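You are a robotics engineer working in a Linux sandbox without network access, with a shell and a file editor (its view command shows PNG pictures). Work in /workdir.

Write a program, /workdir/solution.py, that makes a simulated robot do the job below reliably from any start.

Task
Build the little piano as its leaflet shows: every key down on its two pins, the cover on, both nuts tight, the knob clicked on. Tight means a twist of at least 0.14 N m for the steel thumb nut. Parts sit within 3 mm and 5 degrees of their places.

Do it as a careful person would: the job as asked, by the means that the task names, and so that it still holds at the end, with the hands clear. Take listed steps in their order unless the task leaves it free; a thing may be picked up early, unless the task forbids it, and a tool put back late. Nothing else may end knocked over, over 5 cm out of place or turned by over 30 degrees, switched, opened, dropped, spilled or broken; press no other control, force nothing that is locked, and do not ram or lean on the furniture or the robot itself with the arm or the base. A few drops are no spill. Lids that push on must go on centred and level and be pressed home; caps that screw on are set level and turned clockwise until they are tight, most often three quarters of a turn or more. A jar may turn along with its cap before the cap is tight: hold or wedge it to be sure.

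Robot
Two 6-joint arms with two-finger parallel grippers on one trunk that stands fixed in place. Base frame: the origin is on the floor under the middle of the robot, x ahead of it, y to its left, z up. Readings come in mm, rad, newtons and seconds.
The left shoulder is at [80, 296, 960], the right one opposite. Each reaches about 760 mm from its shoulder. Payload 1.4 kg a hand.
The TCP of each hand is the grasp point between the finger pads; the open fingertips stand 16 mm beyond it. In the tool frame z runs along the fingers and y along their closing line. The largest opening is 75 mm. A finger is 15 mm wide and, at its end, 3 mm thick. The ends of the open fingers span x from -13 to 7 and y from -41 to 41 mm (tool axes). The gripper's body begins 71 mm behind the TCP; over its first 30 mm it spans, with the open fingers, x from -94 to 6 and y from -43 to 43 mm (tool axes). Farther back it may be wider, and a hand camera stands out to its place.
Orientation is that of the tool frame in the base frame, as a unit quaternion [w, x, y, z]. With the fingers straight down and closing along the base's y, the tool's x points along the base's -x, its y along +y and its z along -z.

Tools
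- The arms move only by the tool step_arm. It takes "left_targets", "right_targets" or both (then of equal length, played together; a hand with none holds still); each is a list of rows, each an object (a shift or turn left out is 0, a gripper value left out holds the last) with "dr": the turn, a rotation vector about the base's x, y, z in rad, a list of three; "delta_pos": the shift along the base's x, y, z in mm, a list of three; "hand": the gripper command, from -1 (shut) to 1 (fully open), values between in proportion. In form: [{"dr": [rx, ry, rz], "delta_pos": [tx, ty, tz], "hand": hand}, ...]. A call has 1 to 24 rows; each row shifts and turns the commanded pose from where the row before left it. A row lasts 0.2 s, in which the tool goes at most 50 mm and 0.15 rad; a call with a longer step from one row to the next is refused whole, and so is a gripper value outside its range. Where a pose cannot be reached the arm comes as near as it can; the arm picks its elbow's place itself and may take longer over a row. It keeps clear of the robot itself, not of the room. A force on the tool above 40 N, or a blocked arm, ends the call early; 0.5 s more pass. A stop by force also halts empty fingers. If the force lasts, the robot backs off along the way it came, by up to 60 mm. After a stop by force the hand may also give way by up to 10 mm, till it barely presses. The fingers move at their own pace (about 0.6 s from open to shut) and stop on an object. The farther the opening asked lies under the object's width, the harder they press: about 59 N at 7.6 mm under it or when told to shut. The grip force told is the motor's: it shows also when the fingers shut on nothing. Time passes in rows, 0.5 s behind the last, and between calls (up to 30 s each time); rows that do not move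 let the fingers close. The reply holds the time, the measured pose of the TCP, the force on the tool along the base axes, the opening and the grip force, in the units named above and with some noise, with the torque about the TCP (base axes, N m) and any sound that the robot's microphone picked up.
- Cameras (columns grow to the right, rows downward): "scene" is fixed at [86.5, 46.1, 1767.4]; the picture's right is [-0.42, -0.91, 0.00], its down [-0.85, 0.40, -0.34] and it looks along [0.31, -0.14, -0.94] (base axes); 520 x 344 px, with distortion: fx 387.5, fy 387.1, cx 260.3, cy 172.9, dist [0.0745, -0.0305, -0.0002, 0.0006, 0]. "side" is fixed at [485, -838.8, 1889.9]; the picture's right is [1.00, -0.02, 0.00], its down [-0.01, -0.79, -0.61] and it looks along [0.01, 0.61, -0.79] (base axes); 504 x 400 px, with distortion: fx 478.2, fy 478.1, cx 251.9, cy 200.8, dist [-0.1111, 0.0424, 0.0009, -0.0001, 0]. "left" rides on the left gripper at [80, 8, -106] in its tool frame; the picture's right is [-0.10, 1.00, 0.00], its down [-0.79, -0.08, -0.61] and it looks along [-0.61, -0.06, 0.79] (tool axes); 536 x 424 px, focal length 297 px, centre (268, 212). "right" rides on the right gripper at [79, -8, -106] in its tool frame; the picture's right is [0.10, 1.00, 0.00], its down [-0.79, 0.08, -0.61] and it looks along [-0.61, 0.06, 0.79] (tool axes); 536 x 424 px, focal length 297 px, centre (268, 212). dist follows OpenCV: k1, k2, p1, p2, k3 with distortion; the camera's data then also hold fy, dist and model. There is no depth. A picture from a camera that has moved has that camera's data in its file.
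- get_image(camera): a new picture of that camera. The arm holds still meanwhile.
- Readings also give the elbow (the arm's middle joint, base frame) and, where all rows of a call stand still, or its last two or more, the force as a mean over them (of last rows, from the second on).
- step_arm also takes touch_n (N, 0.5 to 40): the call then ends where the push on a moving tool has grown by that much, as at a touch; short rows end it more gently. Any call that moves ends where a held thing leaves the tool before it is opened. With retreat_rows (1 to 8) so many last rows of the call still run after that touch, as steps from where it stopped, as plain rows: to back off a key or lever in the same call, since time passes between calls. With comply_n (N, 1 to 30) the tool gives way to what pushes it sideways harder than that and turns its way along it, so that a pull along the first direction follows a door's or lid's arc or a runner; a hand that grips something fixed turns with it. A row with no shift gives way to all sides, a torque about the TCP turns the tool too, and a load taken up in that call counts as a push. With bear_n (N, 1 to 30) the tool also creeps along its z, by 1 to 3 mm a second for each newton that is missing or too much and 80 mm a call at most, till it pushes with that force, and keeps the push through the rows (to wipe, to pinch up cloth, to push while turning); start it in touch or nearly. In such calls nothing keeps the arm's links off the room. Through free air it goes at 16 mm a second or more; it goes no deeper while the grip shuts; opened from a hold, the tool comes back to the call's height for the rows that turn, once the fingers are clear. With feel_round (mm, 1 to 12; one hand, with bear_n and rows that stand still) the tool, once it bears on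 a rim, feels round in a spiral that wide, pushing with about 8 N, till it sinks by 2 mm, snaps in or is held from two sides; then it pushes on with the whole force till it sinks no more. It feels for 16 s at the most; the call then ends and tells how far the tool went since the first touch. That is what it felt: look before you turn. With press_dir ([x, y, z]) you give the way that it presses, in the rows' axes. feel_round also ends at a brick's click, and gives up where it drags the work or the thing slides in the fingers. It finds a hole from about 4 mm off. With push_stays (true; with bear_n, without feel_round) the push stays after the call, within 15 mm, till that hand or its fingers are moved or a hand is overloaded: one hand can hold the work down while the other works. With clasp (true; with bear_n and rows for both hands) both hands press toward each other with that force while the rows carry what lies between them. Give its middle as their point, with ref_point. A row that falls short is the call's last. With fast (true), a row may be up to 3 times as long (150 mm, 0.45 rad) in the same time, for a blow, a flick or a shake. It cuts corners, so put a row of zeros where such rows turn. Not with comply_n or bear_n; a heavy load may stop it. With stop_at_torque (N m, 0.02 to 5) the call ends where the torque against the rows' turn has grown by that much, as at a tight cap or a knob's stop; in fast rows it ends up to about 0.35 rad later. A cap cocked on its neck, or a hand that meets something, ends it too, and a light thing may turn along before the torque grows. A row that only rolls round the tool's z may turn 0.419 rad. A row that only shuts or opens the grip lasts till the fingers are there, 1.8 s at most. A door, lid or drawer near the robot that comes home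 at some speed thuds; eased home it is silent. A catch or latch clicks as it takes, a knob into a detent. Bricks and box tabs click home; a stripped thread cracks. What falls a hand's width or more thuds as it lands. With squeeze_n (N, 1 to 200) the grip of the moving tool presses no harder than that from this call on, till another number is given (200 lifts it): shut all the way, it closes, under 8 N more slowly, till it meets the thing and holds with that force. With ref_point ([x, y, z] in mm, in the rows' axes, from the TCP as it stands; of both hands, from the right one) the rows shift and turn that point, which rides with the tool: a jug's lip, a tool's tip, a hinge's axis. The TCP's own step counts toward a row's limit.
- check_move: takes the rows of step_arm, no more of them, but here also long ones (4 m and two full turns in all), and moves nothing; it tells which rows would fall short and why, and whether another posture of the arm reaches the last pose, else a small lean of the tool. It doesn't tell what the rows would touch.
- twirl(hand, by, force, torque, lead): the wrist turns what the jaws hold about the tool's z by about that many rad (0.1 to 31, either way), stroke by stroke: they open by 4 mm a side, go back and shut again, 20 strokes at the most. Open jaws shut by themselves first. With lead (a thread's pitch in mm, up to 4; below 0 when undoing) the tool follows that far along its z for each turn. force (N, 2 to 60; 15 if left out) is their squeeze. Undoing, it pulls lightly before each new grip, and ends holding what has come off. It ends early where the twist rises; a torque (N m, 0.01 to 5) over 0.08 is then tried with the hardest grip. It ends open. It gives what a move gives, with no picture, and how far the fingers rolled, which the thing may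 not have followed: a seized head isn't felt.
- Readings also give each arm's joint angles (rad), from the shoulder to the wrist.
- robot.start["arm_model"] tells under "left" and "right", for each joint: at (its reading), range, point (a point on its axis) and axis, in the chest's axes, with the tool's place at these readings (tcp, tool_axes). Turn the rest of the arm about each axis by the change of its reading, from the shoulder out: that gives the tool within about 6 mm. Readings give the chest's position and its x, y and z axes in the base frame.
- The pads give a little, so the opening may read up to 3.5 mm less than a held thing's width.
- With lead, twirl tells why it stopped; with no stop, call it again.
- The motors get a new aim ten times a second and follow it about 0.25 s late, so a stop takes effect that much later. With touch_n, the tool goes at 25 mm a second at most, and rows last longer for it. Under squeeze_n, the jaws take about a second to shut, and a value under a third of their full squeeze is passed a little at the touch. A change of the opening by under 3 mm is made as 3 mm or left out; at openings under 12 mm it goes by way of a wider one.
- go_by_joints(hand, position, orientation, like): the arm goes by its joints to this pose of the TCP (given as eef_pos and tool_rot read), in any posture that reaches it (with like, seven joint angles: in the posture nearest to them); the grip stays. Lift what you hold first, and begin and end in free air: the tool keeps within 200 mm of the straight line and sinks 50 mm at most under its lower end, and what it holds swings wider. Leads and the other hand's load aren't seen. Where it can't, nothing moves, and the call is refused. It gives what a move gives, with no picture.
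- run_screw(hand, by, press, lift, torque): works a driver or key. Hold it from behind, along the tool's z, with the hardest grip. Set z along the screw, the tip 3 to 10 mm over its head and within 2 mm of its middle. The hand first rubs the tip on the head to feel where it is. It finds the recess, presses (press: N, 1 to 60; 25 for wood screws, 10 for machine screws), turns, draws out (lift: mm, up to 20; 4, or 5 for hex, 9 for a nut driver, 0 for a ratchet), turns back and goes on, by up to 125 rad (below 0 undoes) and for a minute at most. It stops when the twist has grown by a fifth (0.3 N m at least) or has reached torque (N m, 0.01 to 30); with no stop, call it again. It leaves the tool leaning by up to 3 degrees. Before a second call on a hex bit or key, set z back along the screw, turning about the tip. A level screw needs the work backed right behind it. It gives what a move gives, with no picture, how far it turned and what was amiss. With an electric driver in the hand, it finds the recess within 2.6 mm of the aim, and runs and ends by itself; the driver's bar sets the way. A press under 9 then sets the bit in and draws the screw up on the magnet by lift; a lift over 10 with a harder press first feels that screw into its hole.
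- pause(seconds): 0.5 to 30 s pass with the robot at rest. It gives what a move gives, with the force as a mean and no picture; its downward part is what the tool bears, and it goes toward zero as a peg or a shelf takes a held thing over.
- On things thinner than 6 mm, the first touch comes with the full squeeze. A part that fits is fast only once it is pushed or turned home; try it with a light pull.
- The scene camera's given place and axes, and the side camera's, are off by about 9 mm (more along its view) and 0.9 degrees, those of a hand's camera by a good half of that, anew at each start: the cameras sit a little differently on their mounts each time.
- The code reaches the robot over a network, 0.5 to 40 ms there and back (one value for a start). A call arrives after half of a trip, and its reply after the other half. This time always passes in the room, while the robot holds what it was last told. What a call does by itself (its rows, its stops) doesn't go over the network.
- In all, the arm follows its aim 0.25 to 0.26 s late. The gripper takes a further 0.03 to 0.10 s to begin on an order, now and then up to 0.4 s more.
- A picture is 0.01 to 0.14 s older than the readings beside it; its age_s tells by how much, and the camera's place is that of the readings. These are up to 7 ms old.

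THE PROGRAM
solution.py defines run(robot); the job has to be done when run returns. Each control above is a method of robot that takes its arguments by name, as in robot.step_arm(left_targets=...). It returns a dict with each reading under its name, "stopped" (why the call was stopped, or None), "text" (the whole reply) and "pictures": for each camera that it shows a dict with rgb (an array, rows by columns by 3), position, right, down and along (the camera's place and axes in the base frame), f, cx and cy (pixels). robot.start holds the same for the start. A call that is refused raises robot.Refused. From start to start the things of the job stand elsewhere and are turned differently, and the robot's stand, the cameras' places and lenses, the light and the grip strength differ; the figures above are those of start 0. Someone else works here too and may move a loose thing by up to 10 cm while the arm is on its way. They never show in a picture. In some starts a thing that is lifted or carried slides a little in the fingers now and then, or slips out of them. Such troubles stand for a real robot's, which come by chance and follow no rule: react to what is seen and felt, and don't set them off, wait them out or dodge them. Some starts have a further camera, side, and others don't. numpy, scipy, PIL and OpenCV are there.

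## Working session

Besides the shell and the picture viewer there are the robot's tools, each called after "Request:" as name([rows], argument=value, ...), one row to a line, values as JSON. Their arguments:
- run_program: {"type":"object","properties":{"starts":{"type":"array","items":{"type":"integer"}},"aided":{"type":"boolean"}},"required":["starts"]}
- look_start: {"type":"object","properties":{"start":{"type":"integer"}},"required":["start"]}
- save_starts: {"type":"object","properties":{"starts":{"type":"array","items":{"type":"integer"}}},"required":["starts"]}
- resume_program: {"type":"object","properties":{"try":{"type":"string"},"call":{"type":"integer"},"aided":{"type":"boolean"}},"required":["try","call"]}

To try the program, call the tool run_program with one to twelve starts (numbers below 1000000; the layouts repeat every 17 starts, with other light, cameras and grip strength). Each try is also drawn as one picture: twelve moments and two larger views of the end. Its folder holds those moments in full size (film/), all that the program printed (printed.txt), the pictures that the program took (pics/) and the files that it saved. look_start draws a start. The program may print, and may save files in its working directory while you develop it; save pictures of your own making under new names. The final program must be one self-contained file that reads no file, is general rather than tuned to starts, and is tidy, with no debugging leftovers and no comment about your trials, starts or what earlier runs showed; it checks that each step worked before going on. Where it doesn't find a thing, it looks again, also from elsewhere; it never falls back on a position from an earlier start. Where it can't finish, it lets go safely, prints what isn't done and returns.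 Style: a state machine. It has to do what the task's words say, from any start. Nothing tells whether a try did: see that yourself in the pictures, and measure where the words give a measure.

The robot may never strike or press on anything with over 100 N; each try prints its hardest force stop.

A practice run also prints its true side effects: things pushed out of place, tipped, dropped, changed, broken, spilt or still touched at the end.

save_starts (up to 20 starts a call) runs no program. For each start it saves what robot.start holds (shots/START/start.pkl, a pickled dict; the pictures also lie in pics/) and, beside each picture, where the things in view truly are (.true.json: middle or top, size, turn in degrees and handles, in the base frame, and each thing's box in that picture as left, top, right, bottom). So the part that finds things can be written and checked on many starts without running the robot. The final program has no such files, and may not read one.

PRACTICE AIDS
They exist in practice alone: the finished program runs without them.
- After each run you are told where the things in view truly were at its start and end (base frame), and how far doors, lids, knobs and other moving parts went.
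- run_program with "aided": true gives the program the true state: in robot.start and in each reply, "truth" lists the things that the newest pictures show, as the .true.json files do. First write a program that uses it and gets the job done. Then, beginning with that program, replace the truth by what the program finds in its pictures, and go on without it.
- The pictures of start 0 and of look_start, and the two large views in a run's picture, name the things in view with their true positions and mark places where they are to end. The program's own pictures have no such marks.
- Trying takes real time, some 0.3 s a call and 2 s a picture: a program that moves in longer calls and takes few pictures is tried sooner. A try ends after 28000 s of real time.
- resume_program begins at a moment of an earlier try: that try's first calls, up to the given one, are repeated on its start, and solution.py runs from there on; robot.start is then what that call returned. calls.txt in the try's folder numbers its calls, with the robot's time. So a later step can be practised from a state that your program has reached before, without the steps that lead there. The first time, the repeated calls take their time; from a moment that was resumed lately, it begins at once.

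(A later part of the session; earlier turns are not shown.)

```bash
cd /workdir && cat src/e_arm.py src/f_world.py
```

```text
# --------------------------------------------------------------------------
# An arm: true poses in, rows for step_arm out
# --------------------------------------------------------------------------
OPEN, SHUT = 75.0, 4.0
ROW_SHIFT, ROW_TURN = 45.0, 0.14


def tool_spheres(width):
    """Centres and radii that fill the fingers, the gripper's body and the camera."""
    spheres = []
    for z, count in ((14, 3), (9, 4), (3, 5), (-5, 5), (-15, 5), (-32, 4), (-55, 3)):
        thickness = np.interp(-z, -FINGER[4:7, 2], FINGER[4:7, 1])
        for x in np.linspace(6, max(-7 - 0.9 * max(12 - z, 0), -80), count):
            spheres += [(x, side * (width / 2 + y), z, 0) for side in (1, -1) for y in (0, thickness)]
    spheres += [(x, y, -86, 16) for x in (-80, -44, -8) for y in (-34, 0, 34)]
    return np.array(spheres + [(-44, 0, -130, 38), (80, 0, -108, 22), (40, 0, -112, 12)], float)


class Arm:
    def __init__(self, robot, belief, side):
        self.robot, self.side = robot, side
        self.model = ArmModel(belief, robot.start, side)
        self.kinematics = self.model.kinematics
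        self.lens = Lens(robot.start["pictures"][side])
        self.stance = Stance(self.kinematics.inverse(read_pose(robot.start, side)), np.zeros(6))
        self.read(robot.start)
        self.aim = self.stance.q
        self.held, self.held_width, self.first_grip, self.seat_yaw = None, 0.0, None, 0.0

    @property
    def tool(self):
        return self.model.tool(self.stance)

    @property
    def camera(self):
        return self.tool @ self.model.mount()

    def read(self, reply):
        q = self.kinematics.inverse(read_pose(reply, self.side))
        self.stance = Stance(q, np.clip(self.stance.play + (q - self.stance.q) / (0.15 * DEG), -1, 1))
        self.width = reply[self.side + "_width"]
        self.force = np.array(reply.get(self.side + "_mean force", reply[self.side + "_wrist_force"]))
        self.torque = np.array(reply[self.side + "_wrist_torque"])
        self.reply = reply

    def take(self, thing, grip):
        self.held, self.held_width, self.first_grip = thing, self.width, grip
        thing.holder, thing.grip, thing.carrier = self, grip, None

    def load(self):
        return carry(self.held.grip, self.held.shape.rim()) if self.held else ()

    def spheres(self, tools, q, width, load=()):
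        """The hand, points of its load and the wrist as spheres in the base frame, for a stack of poses."""
        local = np.vstack([tool_spheres(width), np.c_[np.reshape(load, (-1, 3)), np.zeros(len(load))]])
        hand = local[:, :3] @ np.swapaxes(tools[:, :3, :3], 1, 2) + tools[:, None, :3, 3]
        frames = self.kinematics.frames(q)
        wrist = [frames[3][:, :3, 3], frames[5][:, :3, 3], (frames[4] @ (45, 0, 0, 1))[:, :3]]
        return np.concatenate([hand, np.stack(wrist, 1)], 1), np.r_[local[:, 3], 50, 45, 42]

    def rows_through(self, angles):
        """Rows from the aim through the given joint angles, none of them too long."""
        rows, last = [], self.aim
        for q in angles:
            for count in itertools.count(1):
                poses = self.kinematics.forward(np.linspace(last, q, count + 1))
                steps = [(b[:3, 3] - a[:3, 3], rot_log(b[:3, :3] @ a[:3, :3].T)) for a, b in zip(poses, poses[1:])]
                if all(np.linalg.norm(s) < ROW_SHIFT and np.linalg.norm(r) < ROW_TURN for s, r in steps):
                    break
            rows += [{"delta_pos": s.tolist(), "dr": r.tolist()} for s, r in steps]
            last = q
        return rows

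    def play(self, angles, width=None, rest=0, **options):
        """Runs through joint angles, then rests for some rows; False if it was cut short."""
        rows = self.rows_through(angles) + [{"delta_pos": [0, 0, 0]} for _ in range(rest)]
        if width is not None:
            rows[0]["hand"] = float(np.clip(2 * width / OPEN - 1, -1, 1))
        for first in range(0, len(rows), 24):
            self.read(self.robot.step_arm(**{self.side + "_targets": rows[first:first + 24]}, **options))
            if self.reply["stopped"] or "short" in self.reply["text"] or "reach" in self.reply["text"]:
                self.aim = self.stance.q
                return False
        self.aim = angles[-1] if len(angles) else self.aim
        return True

    def set_width(self, width, **options):
        return self.play([], width, rest=2, **options)

    def line_to(self, goal, step, start=None):
        """Joint angles along the straight line to a true pose, about step mm apart."""
        start = self.tool if start is None else start
        shift, spin = goal[:3, 3] - start[:3, 3], rot_log(goal[:3, :3] @ start[:3, :3].T)
        count = max(1, math.ceil((np.linalg.norm(shift) + 150 * np.linalg.norm(spin)) / step))
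        shares = np.arange(1, count + 1) / count
        poses = pose(start[:3, 3] + shares[:, None] * shift, [rot_exp(s * spin) @ start[:3, :3] for s in shares])
        side = self.stance.play
        for _ in range(2):
            angles, _ = self.model.angles_for(poses, side)
            side = np.clip(self.stance.play + (angles - self.stance.q) / (0.3 * DEG), -1, 1)
        return list(angles)

    def move(self, goal, step=15.0, **options):
        return self.play(self.line_to(goal, step), **options)

    def rise(self, height, step=15.0, **options):
        return self.move(shifted(self.tool, height * UP), step, **options)

    def glide(self, goal, step=2.0, **options):
        """Moves to a true pose, the aim keeping its lead over the arm."""
        lead = self.aim - self.stance.q
        return self.play([q + lead for q in self.line_to(goal, step)], **{"rest": 1, **options})

    def nudge(self, shift, spin=(0, 0, 0), **options):
        aim = self.kinematics.forward(self.aim)
        aim = pose(aim[:3, 3] + shift, rot_exp(spin) @ aim[:3, :3])
        return self.play([self.kinematics.inverse(aim)], **{"rest": 1, **options})

    @property
    def lead(self):
        """How far the aim lies beyond the tool; it presses about 0.5 N for each mm."""
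        aim, tool = self.kinematics.forward(np.array([self.aim, self.stance.q]))
        return (aim - tool)[:3, 3]

    def descend(self, goal, engaged=0.0, lead=7.0):
        """Sinks to a true pose in small steps, steering down to `engaged` mm over it; False if held up."""
        for count in range(45):
            error = (goal - self.tool)[:3, 3]
            free = -error[2] - engaged
            if error[2] > -0.7 or self.lead[2] < -lead:
                break
            fall = np.clip((free if free > 0 else -error[2]) / 4, 1.3, 4)
            if 0 < free < 4 and np.linalg.norm(error[:2]) > 0.6 and count < 25:
                fall = 0.4
            gain = 0.5 if free > -0.5 else 0.0
            self.nudge(np.r_[gain * error[:2], -fall], 0.4 * gain * rot_log(goal[:3, :3] @ self.tool[:3, :3].T))
        return (self.tool - goal)[2, 3] < 1.5

    def relax(self):
        """Takes the aim back to where the tool is, so that it presses on nothing."""
        self.play([self.stance.q], rest=1)


# --------------------------------------------------------------------------
# The bench: what is known of it, looking at it, and moving over it
# --------------------------------------------------------------------------
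STOCK = {KEY_C: 2, KEY_D: 3, KEY_E: 2, KEY_TOP: 1, BLACK: 5, COVER: 1, NUT: 2, KNOB: 1}
TRAVEL_HEIGHT = TABLE + 100
# The robot's beam and column.
TRUNK = Shape("trunk", [(-120, -470, 830, 135, 470, 900), (-90, -90, 0, 90, 90, 900)])


class Trouble(Exception):
    """A step did not work."""


class Lost(Trouble):
    def __init__(self, thing):
        super().__init__(f"the {thing.shape.name} is not where it was")
        self.thing = thing


class Dropped(Trouble):
    def __init__(self, arm):
        super().__init__(f"the {arm.held.shape.name} slipped out of the fingers")
        self.arm = arm


def box_distance(points, boxes):
    excess = np.maximum(boxes[:, 0] - points[..., None, :], points[..., None, :] - boxes[:, 1])
    return (np.linalg.norm(np.maximum(excess, 0), axis=-1) + np.minimum(excess.max(-1), 0)).min(-1)


def gaps_to(solids, centres, radii):
    """For each row of spheres, the least gap (up to 40 mm) to any of the solids."""
    gaps = np.full(len(centres), 40.0)
    for shape, at in solids:
        low, high = shape.boxes[:, 0].min(0), shape.boxes[:, 1].max(0)
        local = carry(inv(at), centres)
        rows, columns = np.nonzero((np.abs(local - (low + high) / 2) - (high - low) / 2).max(-1) < radii + 40)
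        np.minimum.at(gaps, rows, box_distance(local[rows, columns], shape.boxes) - radii[columns])
    return gaps


class Bench:
    def __init__(self, robot):
        self.robot, self.belief = robot, Belief()
        self.arms = [Arm(robot, self.belief, side) for side in ("left", "right")]
        self.case, self.leaflet, self.parts, self.hints = None, None, [], []
        self.fixed_cameras = [name for name in ("scene", "side") if name in robot.start["pictures"]]
        self.scene, self.scene_error = None, np.eye(4)
        self.shots, self.rng = [], np.random.default_rng(0)

    @property
    def things(self):
        return [self.case] + self.parts

    def solids(self, without=()):
        return [(t.shape, t.pose) for t in self.things if t and t not in without]

    def fixtures(self):
        return [(TRUNK, np.eye(4))] + ([] if self.leaflet is None else [(LEAFLET, self.scene_error @ self.leaflet)])

    def clearance(self, arm, tools, width, solids=(), load=()):
        """For true tool poses: joint room, the gap to the fixtures and the gap to the solids."""
        q, room = arm.model.angles_for(tools)
        wide, near = np.full(len(tools), -1.0), np.full(len(tools), -1.0)
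        within = room > 0
        centres, radii = arm.spheres(tools[within], q[within], width, load)
        over_table = (centres[..., 2] - radii - TABLE)[:, radii > 0].min(1)
        wide[within] = np.minimum(gaps_to(self.fixtures(), centres, radii), over_table)
        near[within] = gaps_to(solids, centres, radii)
        return room, wide, near

    # ---- moving ----------------------------------------------------------
    def park(self, arm):
        heading = 0.45 if arm.side == "left" else -0.45
        spot = arm.kinematics.base + turn(2, heading) @ (250, 0, 40)
        if np.linalg.norm(arm.tool[:3, 3] - spot) > 30:
            self.fly(arm, pose(spot, tool_turn(heading)))

    def travel(self, arm, goal, width=None):
        for other in self.arms:
            if other is not arm:
                self.park(other)
        self.fly(arm, goal, width)

    def lifted(self, arm, tool, height):
        """Joint angles straight over a pose, as near to the height as the arm reaches."""
        heights = np.linspace(0, max(height - tool[2, 3], 0), 6)
        q, room = arm.model.angles_for(np.array([shifted(tool, h * UP) for h in heights]))
        return q[:max(1, np.argmin(np.r_[np.minimum.accumulate(room[1:]) > 0.02, False]) + 1)]

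    def fly(self, arm, goal, width=None):
        """Goes up, over to the goal by the clearest of a few routes, and down to it."""
        up, down = self.lifted(arm, arm.tool, TRAVEL_HEIGHT), self.lifted(arm, goal, TRAVEL_HEIGHT)
        if np.linalg.norm(pose_twist(inv(arm.tool) @ goal) * [1, 1, 1, 150, 150, 150]) < 25:
            up, down = up[:1], down[:1]
        drawn_in = [self.drawn_in(arm, q) for q in (up[-1], down[-1])]
        best = None
        for k, via in enumerate(([], drawn_in[:1], drawn_in[1:], drawn_in)):
            route = self.route(arm, [up[-1]] + via + [down[-1]])
            tools = arm.model.tool(Stance(route, 0.0))
            room, wide, near = self.clearance(arm, tools, arm.width, self.solids([arm.held]), arm.load())
            merit = min(min(wide.min(), near.min() + 10), 20) - 2 * k
            if best is None or merit > best[0]:
                best = merit, route
            if merit >= 20 - 2 * k:
                break
        path = list(up[2::2]) + list(best[1]) + list(down[::-1][1:])
        if not arm.play(path, width, rest=2):
            raise Trouble(f"the {arm.side} arm was stopped on its way")
        arm.aim = arm.aim + 0.25 * (arm.stance.q - arm.aim)

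    @staticmethod
    def drawn_in(arm, q):
        home = arm.kinematics.inverse(pose(arm.kinematics.base + (340, 0, -20), tool_turn(0)))
        return np.r_[np.clip(q[0], -1.0, 1.0), home[1:5], q[5]]

    @staticmethod
    def route(arm, stops):
        """Eased joint angles through the stops that never sag under the lower end."""
        path = [stops[0]]
        for a, b in zip(stops, stops[1:]):
            ends = arm.kinematics.forward(np.array([a, b]))
            count = math.ceil(max(np.linalg.norm(ends[0, :3, 3] - ends[1, :3, 3]) / 26, np.abs(b - a).max() / 0.09, 1))
            shares = np.linspace(0, 1, count + 1)[1:, None]
            q = a + shares ** 2 * (3 - 2 * shares) * (b - a)
            poses = arm.kinematics.forward(q)
            poses[:, 2, 3] = np.maximum(poses[:, 2, 3], ends[:, 2, 3].min())
            raised = arm.kinematics.inverse(poses)
            path += list(np.where(arm.kinematics.room(raised)[:, None] > 0, raised, q))

    # ---- looking ---------------------------------------------------------
    def photograph(self, arm, fingers=True):
        view = View(self.robot.get_image(camera=arm.side)["pictures"][arm.side])
        view.mask_gripper(arm.model.mount(), arm.width, 2 if fingers else 8, fingers)
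        arm.model.begin_picture(arm.stance)
        if self.shots is not None:
            self.shots.append((arm.model, arm.stance, []))
        return view

    def hiding(self, camera, without=()):
        return [(shape, inv(camera) @ at) for shape, at in self.solids(without) + self.fixtures()[1:]]

    def note(self, arm, thing, fit):
        self.belief.absorb(*sighting_equation(arm.model, arm.stance, thing, fit))
        if self.shots is not None:
            self.shots[-1][2].append((thing, fit))

    def sight(self, arm, view, thing, shift=0.7, angle=0.7 * DEG):
        """Fits a thing near where it is believed to be; None if it is hardly in view."""
        expected, rows = sighting_rows(arm.model, arm.stance, thing)
        others = self.hiding(arm.camera, [thing])
        if np.linalg.norm(carry(expected, thing.shape.middle)) > 420:
            return None
        if view.visible(thing.shape, expected, others)[1] < (0.12 if thing is self.case else 0.45):
            return None
        spread = 1.5 * rows @ self.belief.cov @ rows.T + flat_spread(thing.shape, shift, angle)
        return view.fit(thing.shape, expected, spread, others)

    def look(self, arm, view=None):
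        """Takes a picture and updates all that lies in it; returns it and who was confirmed."""
        view, seen = view or self.photograph(arm), []
        eye = arm.camera[:3, 3]
        for thing in sorted((t for t in self.things if t.loose),
                            key=lambda t: (t is not self.case, np.linalg.norm(t.middle - eye))):
            fit, enough = self.sight(arm, view, thing), 0.55 if thing is self.case else 0.62
            if fit and trust(fit) < enough + 0.06:
                wider = self.sight(arm, view, thing, 4, 4 * DEG)
                fit = wider if wider and trust(wider) > trust(fit) + 0.1 else fit
            if fit and trust(fit) > enough:
                if thing.shape in WHITES and thing.sightings < 3 and fit.seen > 0.8:
                    fit = self.identify(arm, view, thing, fit)
                if self.belief.surprise(*sighting_equation(arm.model, arm.stance, thing, fit)) > 30:
                    gap = pose_twist(inv(thing.pose) @ arm.camera @ fit.pose)
                    thing.doubt(np.linalg.norm(gap[:2]), abs(gap[5]))
                self.note(arm, thing, fit)
                thing.sightings, thing.misses = thing.sightings + 1, 0
                seen.append(thing)
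            elif fit and fit.seen > 0.7:
                thing.misses += 1
        return view, seen

    def identify(self, arm, view, key, fit):
        """Tries the other kinds of white key, also end for end, and keeps what fits best."""
        half_turn = pose(2 * key.shape.middle, turn(2, math.pi))
        others, best = self.hiding(arm.camera, [key]), (merit(fit) + 0.03, key.shape, fit)
        for shape, at in itertools.product(WHITES, (fit.pose, fit.pose @ half_turn)):
            rival = view.fit(shape, at, flat_spread(shape, 1, 0.5 * DEG) + spread_of(0.3, 0.002), others)
            if rival and merit(rival) > best[0]:
                best = merit(rival), shape, rival
        if best[2] is not fit:
            key.shape, key.sightings = best[1], 0
            key.lay(arm.camera @ best[2].pose, 10, 10 * DEG)
        return best[2]

    def discover(self, arm, view):
        """Adds the unknown parts that lie in the picture; those seen in part become hints."""
        self.parts = [t for t in self.parts if not t.loose or t.misses < 2]
        motion = arm.model.camera_motion(arm.stance)
        spread = motion @ self.belief.cov @ motion.T
        for shapes, tries in ((WHITES, 28), ((BLACK,), 10), ((COVER,), 4), ((NUT,), 6), ((KNOB,), 4)):
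            if not set(shapes) & set(self.missing()):
                continue
            for shape, fit in view.candidates(shapes, arm.camera, spread, self.hiding(arm.camera), tries):
                at = arm.camera @ fit.pose
                points = carry(at, [shape.middle] + [(x, y, 0) for _, (x, y, _) in shape.tints])
                taken = any(covers(s, place, p, 0) for s, place in self.solids() + self.fixtures() for p in points)
                if taken or fit.seen < 0.3 or trust(fit) < 0.6:
                    continue
                near = np.linalg.norm(points[0] - arm.camera[:3, 3]) < 400
                if trust(fit) > 0.68 and fit.seen > 0.8 and fit.holes > 0.25 and near:
                    self.parts.append(Thing(self.belief, shape, at))
                    self.note(arm, self.parts[-1], fit)
                elif trust(fit) > 0.66 or shape is COVER:
                    self.hints.append((shape, at))

    def missing(self):
        known = [t.shape for t in self.parts if t.sightings or not t.loose]
        return [shape for shape, count in STOCK.items() if known.count(shape) < count]

    def find_case(self):
        """Finds the case, and the first time also the leaflet, with a fixed camera."""
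        for arm in self.arms:
            self.park(arm)
        for name in self.fixed_cameras:
            picture = self.robot.get_image(camera=name)["pictures"][name]
            view, camera = View(picture), camera_pose(picture)
            seated = [t for t in self.parts if t.carrier]
            case = view.locate(CASE, camera, table_spots((450, 0), 550, 6), [(t.shape, t.seat) for t in seated])
            if case is not None and self.leaflet is None:
                self.leaflet = view.locate(LEAFLET, camera, table_spots(case[:2, 3], 420, 8), (), case[:3, 3])
                self.scene = view.tint("wood"), Lens(picture), camera
            if case is not None and self.leaflet is not None:
                self.case = Thing(self.belief, CASE, self.scene_error @ case, (15, 15, 0.03))
                for thing in seated:
                    thing.carrier = self.case
                return case
        raise Trouble("the case and its leaflet are not in sight")

    def on_table(self, points):
        """Which points the fixed camera does not show as the wood of the floor or of other furniture."""
        wood, lens, camera = self.scene
        local = carry(inv(self.scene_error @ camera), points)
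        return ~(wood[lens.pixels(lens.project(local))] & lens.shows(local))

    def viewpoints(self, arm, around, heights, count=4000):
        """Clear, reachable poses at random around a point."""
        spots = np.c_[around[:2] + self.rng.uniform(-300, 300, (count, 2)), TABLE + self.rng.uniform(*heights, count)]
        heading = np.arctan2(*(spots - arm.kinematics.base)[:, 1::-1].T)
        yaw, pitch, roll = self.rng.uniform((-1.7, -0.6, -0.4), (1.7, 0.7, 0.4), (count, 3)).T
        tools = pose(spots, tool_turn(heading + yaw, pitch, roll))
        ahead = carry(inv(self.fixtures()[1][1]), spots)[:, 1] < -30
        tools = tools[(arm.model.angles_for(tools)[1] > 0.15) & (np.abs(heading) < 1.35) & ahead][:700]
        return tools[self.clearance(arm, tools, OPEN)[1] > 39]

    @staticmethod
    def in_view(arm, tools, points, width):
        """For each tool pose, how finely (px per mm) the camera shows each point; 0 if not."""
        lens, cameras = copy.copy(arm.lens), tools @ arm.model.mount()
        lens.mask_gripper(arm.model.mount(), width, 12)
        local = (points - cameras[:, None, :3, 3]) @ cameras[:, :3, :3]
        distance = np.linalg.norm(local, axis=-1)
        steepness = (cameras[:, None, 2, 3] - points[:, 2]) / distance
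        return lens.shows(local) * steepness * lens.focal / distance

    def calibrate(self, arm):
        """Learns the arm's true build from views of the case and of its own fingers."""
        model, belief, good = arm.model, self.belief, 0
        for _ in range(14):
            marks = carry(self.case.pose, [(x, y, 15) for x in np.linspace(-122, 108, 5) for y in (-6, 35, 80, 128)])
            width = OPEN if good < 4 else SHUT
            tools = self.viewpoints(arm, self.case.middle, (140, 220) if good < 2 else (100, 200))
            detail = np.minimum(self.in_view(arm, tools, marks, width), 0.9 if good < 2 else 1.5).mean(1)
            if len(tools) == 0 or detail.max() < 0.15:
                break
            order = np.argsort(-detail)[:8 if good < 2 else 70]
            self.travel(arm, max(tools[order[detail[order] > 0.5 * detail.max()]], key=lambda t: self.news(arm, t)), width)
            view = self.photograph(arm, fingers=False)
            to_tool = adjoint(model.mount())
            spread = belief.cov[np.ix_(model.mounting, model.mounting)] + spread_of(1, 0.005)
            fit = view.fit(finger_shape(arm.width), inv(model.mount()), to_tool @ spread @ to_tool.T)
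            if width == OPEN and fit and fit.support > 0.6:
                self.note(arm, None, fit)
            view.mask_gripper(model.mount(), arm.width)
            good += self.case in self.look(arm, view)[1]
            replay(belief, self.shots)
            if good == 7:
                break
            if self.case.misses >= 2:
                self.find_case()
        return good >= 4

    def news(self, arm, tool):
        """How uncertain the camera's place is at a pose, and so how much a picture there tells."""
        _, rows = sighting_rows(arm.model, Stance(arm.model.angles_for(tool)[0], np.zeros(6)), self.case)
        return np.linalg.slogdet(rows @ self.belief.cov @ rows.T + spread_of(0.3, 0.003))[1]

    def survey(self, centre, reach=330.0, views=30):
        """Looks over the table, around the centre first, till no part is missing."""
        cells = table_spots(self.case.middle[:2], 560, 35)
        cells = np.c_[cells, np.full(len(cells), TABLE)]
        ahead = carry(inv(self.fixtures()[1][1]), cells)[:, 1]
        cells = cells[(cells[:, 0] > 140) & (ahead < 90) & (ahead > -560)]
        cells = cells[[not covers(CASE, self.case.pose, cell, 0) for cell in cells]]
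        weight = np.exp(-(np.linalg.norm(cells - centre, axis=1) / reach) ** 2) + 0.02
        weight *= np.where(self.on_table(cells), 1, 0.05)
        patches = cells[:, None] + [(0, 0, 0), (25, 25, 0), (25, -25, 0), (-25, 25, 0), (-25, -25, 0)]
        arm, hinted = None, [np.zeros(3)]
        for _ in range(views):
            missing = self.missing()
            if not missing:
                break
            hints = [(t.shape, t.pose) for t in self.parts if t.loose and not t.sightings] + self.hints
            for shape, at in hints:
                points = carry(at, np.vstack([shape.middle, shape.outline(12)]))
                if np.linalg.norm(hinted - points[0], axis=1).min() > 25:
                    hinted.append(points[0])
                    patches, weight = np.concatenate([patches, points[None]]), np.r_[weight, 12 if shape in missing else 2]
            self.hints, options = [], []
            for one in self.arms:
                around = patches[self.rng.choice(len(weight), p=weight ** 2 / (weight ** 2).sum()), 0]
                tools = self.viewpoints(one, around, (80, 210))
                detail = self.in_view(one, tools, patches.reshape(-1, 3), SHUT).reshape(len(tools), len(patches), 5)
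                gains = np.clip(2.5 * (detail.mean(2) - 0.5), 0, 1) * (detail > 0).all(2)
                options += [(gain @ weight * (1.3 if one is arm else 1), one, tool, gain) for tool, gain in zip(tools, gains)]
            if options:
                _, arm, tool, gain = max(options, key=lambda option: option[0])
                self.travel(arm, tool, SHUT)
                self.discover(arm, self.look(arm)[0])
                weight *= 1 - 0.85 * gain
        return not self.missing()
```

```bash
cd /workdir && cat src/g_plan.py
```

```text
# --------------------------------------------------------------------------
# The leaflet's steps, the ways to hold each part, and which of them will do
# --------------------------------------------------------------------------
# A part meets its pins, stud or shaft `catch` mm over its seat and is let go `drop` mm over it.
Step = namedtuple("Step", "shape seat catch drop")
STEPS = (
    [Step(shape, pose((x, PIN_ROW, BOARD)), PIN_TOP - BOARD, 9.0)
     for shape, x in zip((KEY_C, KEY_D, KEY_E, KEY_C, KEY_D, KEY_D, KEY_E, KEY_TOP), WHITE_X)]
    + [Step(BLACK, pose((x, PIN_ROW, BOARD)), PIN_TOP - BOARD, 8.0) for x in BLACK_X]
    + [Step(COVER, pose((0, STUDS[0][1], TOWER - 11)), STUD_TOP - TOWER, 5.0)]
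    + [Step(NUT, pose((*stud, TOWER + 3)), STUD_TOP - TOWER - 3, 0.0) for stud in STUDS]
    + [Step(KNOB, pose((*SHAFT, CHEEK + 1)), SHAFT_TOP - CHEEK - 1, 0.0)])

GRIP = np.dtype([("pose", float, (4, 4)), ("width", float), ("cost", float), ("exact", bool)])
PITCHES = {-15: 0.6, 0: 0.2, 12: 0.0, 24: 0.1, 35: 0.5, 45: 1.5}
ALONG_X, ALONG_Y = (0, 180), (90, -90)
PLAY_TO_PICK, PLAY_TO_SEAT = 14.0, 7.0


def grips_at(place, width, headings, cost=0.0, pitches=PITCHES, exact=40):
    """Grips with the fingertips at a place; up to the pitch `exact` they serve to seat the part."""
    grips = []
    for heading, (pitch, dislike) in itertools.product(headings, pitches.items()):
        rotation = tool_turn(heading * DEG, pitch * DEG)
        lowest = (FINGER[2:4] * (1, 0, 1) @ rotation[2]).min()
        pad = rotation @ (0, 0, 9) * (1, 1, 0)
        grips.append((pose(place - pad - lowest * UP, rotation), width, cost + dislike, abs(pitch) <= exact))
    return np.array(grips, GRIP)


def white_grips(shape):
    left, right = shape.boxes[1, :, 0]
    return [grips_at(((left + right) / 2, -42, 5), right - left, ALONG_Y),
            grips_at((0, -84, 5), 20, ALONG_Y, 0.7)]


GRIPS = {shape: np.concatenate(grips) for shape, grips in {
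    **{shape: white_grips(shape) for shape in WHITES},
    BLACK: [grips_at((0, -38, 6), 10.2, ALONG_Y), grips_at((0, -54, 6), 10.2, ALONG_Y, 0.5),
            grips_at((0, 10, 4), 10.2, ALONG_Y, 0.5, exact=-1)],
    COVER: [grips_at((x, 0, 6), 50, ALONG_X, abs(x) / 80, exact=40 if abs(x) < 70 else -1)
            for x in (-95, -62, -21, 10, 62, 95)],
    NUT: [grips_at((0, 0, 4), 20.6, [0], pitches={0: 0, 15: 0.2, 30: 0.5, 45: 1.5}, exact=0)],
    KNOB: [grips_at((0, 0, 4), 22, [0], pitches={0: 0, 15: 0.2, 30: 0.5, 45: 1.5}, exact=15)],
    CASE: [grips_at((x, y, z), width, ALONG_Y, cost)
           for x, width in ((-103.6, 36.8), (96.6, 22.8)) for y, z, cost in ((88, 28.5, 0), (6, 15, 0))]
    + [grips_at((x, 103, 28.5), 50, ALONG_X, 0.3) for x in (-110, 96)]
    + [grips_at((x, 125.35, 28), 5.3, ALONG_X, 0.5) for x in (-60, 60)]
    + [grips_at((*stud, 44), 20.6, ALONG_Y, 3.0) for stud in STUDS],
}.items()}

TOUCH_POINTS = {**{shape: [(0, -88, 12), (shape.boxes[1, :, 0].mean(), 4, 12)] for shape in WHITES},
                BLACK: [(0, -50, 20.6), (0, 4, 12)], NUT: [(0, 0, 15)], KNOB: [(0, 0, 17)],
                COVER: [(x, -5, 14) for x in (-76, 0, 76)]}

# A way to hold a thing: the tool's pose in the thing's frame, with the width held.
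Hold = namedtuple("Hold", "arm pose width")


class Planner:
    def __init__(self, bench):
        self.bench, self.arms = bench, bench.arms
        corners = np.vstack([carry(t.pose, t.shape.outline(5)) for t in bench.things])
        self.area = ConvexHull(corners[:, :2]).equations

    @staticmethod
    def tools(arm, shape, at):
        """Tool poses by pose, grip and, for a round thing, by how it is taken to be turned."""
        at = np.reshape(at, (-1, 1, 4, 4))
        if not shape.turns:
            heading = np.arctan2(*(at[:, 0, :2, 3] - arm.kinematics.base[:2]).T[::-1])
            at = pose(at[..., :3, 3], turn(2, heading[:, None] + np.array([0, 40, -40, 80, -80]) * DEG))
        return at[:, None] @ GRIPS[shape]["pose"][:, None]

    @staticmethod
    def strain(arm, tools, least=0.05):
        """A cost for poses, and those over them, that leave the joints little room."""
        room = np.minimum(*(arm.model.angles_for(shifted(tools, h * UP))[1] for h in (0, 40)))
        return np.where(room > least, 0.12 / np.maximum(room, least), np.inf)

    def costs(self, arm, shape, at, solids, play):
        """The cost of each grip on a thing among solids, and the tool pose for it."""
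        tools, grips = self.tools(arm, shape, at)[0], GRIPS[shape]
        costs = self.strain(arm, tools)
        for width in np.unique(grips["width"]):
            which = np.isfinite(costs) & (grips["width"] == width)[:, None]
            if which.any():
                _, wide, near = self.bench.clearance(arm, tools[which], min(width + play, OPEN), solids)
                costs[which] += np.where((wide > 6) & (near > 0.7), 1 / np.maximum(near, 1) + 4 / np.maximum(wide, 6), np.inf)
        costs += 0.01 * np.arange(costs.shape[1])
        return costs.min(1) + grips["cost"], tools[np.arange(len(tools)), costs.argmin(1)]

    def pick_costs(self, arm, thing, at=None):
        solids = self.bench.solids([] if thing is self.bench.case else [thing])
        return self.costs(arm, thing.shape, thing.pose if at is None else at, solids, PLAY_TO_PICK)

    def seat_costs(self, arm, step, case=None):
        case = self.bench.case.pose if case is None else case
        before = STEPS[:[s is step for s in STEPS].index(True)]
        solids = [(CASE, case)] + [(s.shape, case @ s.seat) for s in before]
        costs, tools = self.costs(arm, step.shape, case @ shifted(step.seat, step.drop * UP), solids, PLAY_TO_SEAT)
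        return np.where(GRIPS[step.shape]["exact"], costs, np.inf), tools

    def can_seat(self, step, case=None):
        return any(np.isfinite(self.seat_costs(arm, step, case)[0]).any() for arm in self.arms)

    def direct(self, step, things):
        """The cheapest thing and hold that go straight to the seat, or None."""
        best = np.inf, None
        for arm in self.arms:
            seating = self.seat_costs(arm, step)[0]
            for thing in things if np.isfinite(seating).any() else ():
                costs, tools = self.pick_costs(arm, thing)
                k = np.argmin(costs + 2 * seating)
                if costs[k] + 2 * seating[k] < best[0]:
                    hold = Hold(arm, inv(thing.pose) @ tools[k], GRIPS[step.shape]["width"][k])
                    best = costs[k] + 2 * seating[k], (thing, hold)
        return best[1]

    def inside(self, shape, poses, margin=0.0):
        """Which poses keep the shape on the patch of table where the kit lay."""
        corners = shape.outline() @ np.swapaxes(poses[:, :3, :3], 1, 2) + poses[:, None, :3, 3]
        return (corners[..., :2] @ self.area[:, :2].T + self.area[:, 2] < margin).all((1, 2))

    def in_the_way(self, thing, paths, margin):
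        """For each path of the thing: which loose parts it would touch, and whether it is open at all."""
        others = [t for t in self.bench.parts if t.loose and t is not thing]
        walls = self.bench.fixtures() + [(t.shape, t.pose) for t in [self.bench.case] if t is not thing]
        touched = []
        for solid in [(t.shape, t.pose) for t in others] + walls:
            gaps = outline_gaps(thing.shape, paths, [solid])
            touched.append(gaps[:, 1:].min(1) < np.minimum(margin, gaps[:, 0] - 0.5))
        touched = np.array(touched).T
        return [list(itertools.compress(others, row)) for row in touched], ~touched[:, len(others):].any(1)

    def ferry(self, thing, step=None, keep_off=()):
        """A hold and a free spot to which it takes the thing, from where it best goes on to its seat."""
        shape, rng = thing.shape, self.bench.rng
        middles = np.c_[rng.uniform((150, -650), (650, 650), (6000, 2)), np.full(6000, TABLE)]
        spots = pose(middles, turn(2, rng.uniform(-math.pi, math.pi, 6000))) @ pose(-shape.middle)
        spots = spots[self.inside(shape, spots)]
        lying = [(t.shape, t.pose) for t in self.bench.things if t.loose and t is not thing]
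        gaps = outline_gaps(shape, spots, lying + self.bench.fixtures() + list(keep_off))
        spots, gaps = spots[gaps > 12][:500], np.minimum(gaps[gaps > 12][:500], 40)
        picks = [self.pick_costs(arm, thing) for arm in self.arms]
        strains = [self.strain(arm, self.tools(arm, shape, spots), 0.12).min(2) for arm in self.arms]
        there = np.hstack([strain + costs for strain, (costs, _) in zip(strains, picks)]).min(1)
        wanted = [2 * self.seat_costs(arm, step)[0] if step else GRIPS[shape]["cost"] for arm in self.arms]
        onward = np.minimum(np.hstack([s + w for s, w in zip(strains, wanted)]).min(1), 20)
        ways = np.isfinite(np.hstack(strains)).mean(1)
        total = there + onward - ways + 25 / gaps + np.linalg.norm(spots[:, :3, 3] - thing.pose[:3, 3], axis=1) / 400
        for i in np.argsort(total)[:min(40, np.isfinite(total).sum())]:
            layings = [self.pick_costs(arm, thing, spots[i]) for arm in self.arms]
            if onward[i] < 20 and min((costs + w).min() for (costs, _), w in zip(layings, wanted)) > onward[i] + 1.5:
                continue
            both = np.array([pick[0] + laying[0] for pick, laying in zip(picks, layings)])
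            side, k = np.unravel_index(both.argmin(), both.shape)
            if np.isfinite(both[side, k]):
                hold = Hold(self.arms[side], inv(thing.pose) @ picks[side][1][k], GRIPS[shape]["width"][k])
                return hold, layings[side][1][k] @ inv(hold.pose)
        return None

    def touches(self, arm, thing, point):
        """The easiest tool pose that sets the shut fingertips on a point of a thing, with its cost."""
        heading = math.atan2(*(point - arm.kinematics.base)[1::-1])
        tilts, spins = np.array(list(itertools.product((-20, 0, 20, 35, 44, 52), (0, 45, -45, 90, -90)))).T * DEG
        rotations = turn(2, heading) @ turn(1, -tilts) @ turn(2, spins) @ FINGERS_DOWN
        tips = np.vstack([outline[2:5] for outline in finger_outlines(0)]) @ np.swapaxes(rotations, 1, 2)
        weights = np.exp(tips[..., 2:].min(1, keepdims=True) - tips[..., 2:])
        tools = pose(point - np.c_[(weights * tips).sum(1)[:, :2] / weights.sum(1), tips[..., 2].min(1)], rotations)
        _, wide, near = self.bench.clearance(arm, tools, SHUT, self.bench.solids([thing]))
        costs = np.where((wide > 4) & (near > 2), self.strain(arm, tools, 0.01) + tilts ** 2 + 0.2 * np.abs(spins), np.inf)
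        return costs.min(), tools[costs.argmin()]

    def fetch(self, thing):
        """For a part that no grip reaches: a fingertip on it and a pull, its path and the parts in the way."""
        best = np.inf, None
        pulls = np.concatenate([length * turn(2, np.arange(0, 360, 20) * DEG)[:, :, 0] for length in (45, 80)])
        for arm, point in itertools.product(self.arms, carry(thing.pose, TOUCH_POINTS[thing.shape])):
            cost, tool = self.touches(arm, thing, point)
            if np.isinf(cost):
                continue
            paths = trails(thing, point, pulls)
            blockers, is_open = self.in_the_way(thing, np.concatenate([paths, slides(thing, np.c_[pulls, 0 * pulls[:, 0]], 7)], 1), 8)
            onward = np.min([(self.strain(a, self.tools(a, thing.shape, paths[:, -1])).min(2)
                              + GRIPS[thing.shape]["cost"]).min(1) for a in self.arms], 0)
            far = np.linalg.norm((point + pulls - arm.kinematics.base)[:, :2], axis=1)
            costs = np.minimum(cost, 4) + np.minimum(onward, 5) + abs(far - 400) / 50 + [3 * len(b) for b in blockers]
            costs += self.strain(arm, shifted(np.tile(tool, (len(pulls), 1, 1)), pulls), 0.01) / 10
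            costs[~(is_open & self.inside(thing.shape, paths[:, -1], 25))] = np.inf
            i = costs.argmin()
            if costs[i] < best[0]:
                best = costs[i], (Hold(arm, inv(thing.pose) @ tool, 0.0), pulls[i], paths[i], blockers[i])
        return best[1]

    def case_move(self, steps):
        """A short path for the case to where the steps can be done, and the parts in its way."""
        case, shifts = self.bench.case, np.arange(-180, 181, 20)
        moves = np.array(list(itertools.product(shifts, shifts, [0], np.arange(-45, 46, 15) * DEG)))
        moves = moves[self.inside(CASE, slides(case, moves, 2)[:, 1], 15)]
        ends = slides(case, moves, 2)[:, 1]
        strain = np.array([self.seat_strain(step, ends) for step in steps])
        moves, strain = (a[np.isfinite(strain[0])] for a in (moves, strain.T))
        cost = np.linalg.norm(moves * (1, 1, 0, 130), axis=1) / 60 + 4 * np.minimum(strain, 1.5).max(1)
        cost += 4 * np.isinf(strain).sum(1)
        order = np.argsort(cost)[:250]
        paths = slides(case, moves[order], 7)
        blockers, is_open = self.in_the_way(case, paths, 15)
        cost = cost[order] + [1.5 * len(things) for things in blockers]
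        for i in np.argsort(cost):
            if is_open[i] and self.can_seat(steps[0], paths[i, -1]):
                return paths[i], blockers[i]
        return None

    def seat_strain(self, step, cases):
        """The least strain of seating a part, reach alone considered, for many poses of the case."""
        grips = GRIPS[step.shape]
        return np.min([np.where(grips["exact"] & (grips["cost"] < 1), self.strain(
            arm, self.tools(arm, step.shape, cases @ step.seat), 0.12).min(2), np.inf).min(1) for arm in self.arms], 0)

    def case_hold(self, path):
        """The hold that takes the case farthest along a path, and the pose that it gets to."""
        case, best = self.bench.case, (np.inf, None)
        heading = unit(carry(path[-1], CASE.middle) - case.middle)
        for arm in self.arms:
            costs, tools = self.pick_costs(arm, case)
            for k in np.nonzero(np.isfinite(costs))[0]:
                hold = Hold(arm, inv(case.pose) @ tools[k], GRIPS[CASE]["width"][k])
                along = path @ hold.pose
                free = np.isfinite(self.strain(arm, along)) & (self.bench.clearance(arm, along, OPEN)[1] > 0)
                last = np.argmin(np.r_[free, False]) - 1
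                lever = tools[k, :3, 3] - case.middle
                cost = costs[k] - last + abs(np.cross(lever, heading)[2]) / 80 - lever @ heading / 200
                if last > 0 and cost < best[0]:
                    best = cost, (hold, path[last])
        return best[1]


def slides(thing, moves, count):
    """Paths on which a thing shifts, and turns about its middle, by each move (x, y, 0, yaw)."""
    moves = moves[:, None] * np.linspace(0, 1, count)[:, None]
    return pose(thing.middle + moves[..., :3], turn(2, moves[..., 3])) @ shifted(thing.pose, -thing.middle)


def trails(thing, point, pulls, count=7):
    """Paths on which a thing trails behind a point of it that is pulled along each of the pulls."""
    arm = (thing.middle - point) * (1, 1, 0)
    behind, paths = point + np.tile(arm, (len(pulls), 1)), []
    for share in np.linspace(0, 1, count):
        ahead = point + share * pulls
        behind = ahead + unit(behind - ahead) * np.linalg.norm(arm)
        swing = np.arctan2(np.cross(arm, behind - ahead)[:, 2], (behind - ahead) @ arm + 1e-6)
        paths.append(pose(ahead, turn(2, swing * (np.linalg.norm(arm) > 15))) @ shifted(thing.pose, -point))
    return np.stack(paths, 1)


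def outline_gaps(shape, poses, solids):
    """The least gap between the outline of a shape, at many poses, and those of the solids."""
    def gaps(points, t, outline):
        points = (points @ np.swapaxes(t[..., :3, :3], -1, -2) + t[..., None, :3, 3])[..., :2]
        return box_distance(points, outline[None, ::2, :2]).min(-1)

    return np.min([np.minimum(gaps(shape.rim(15), inv(at) @ poses, solid.outline()),
                              gaps(solid.outline(), inv(poses) @ at, shape.outline())) for solid, at in solids], 0)
```

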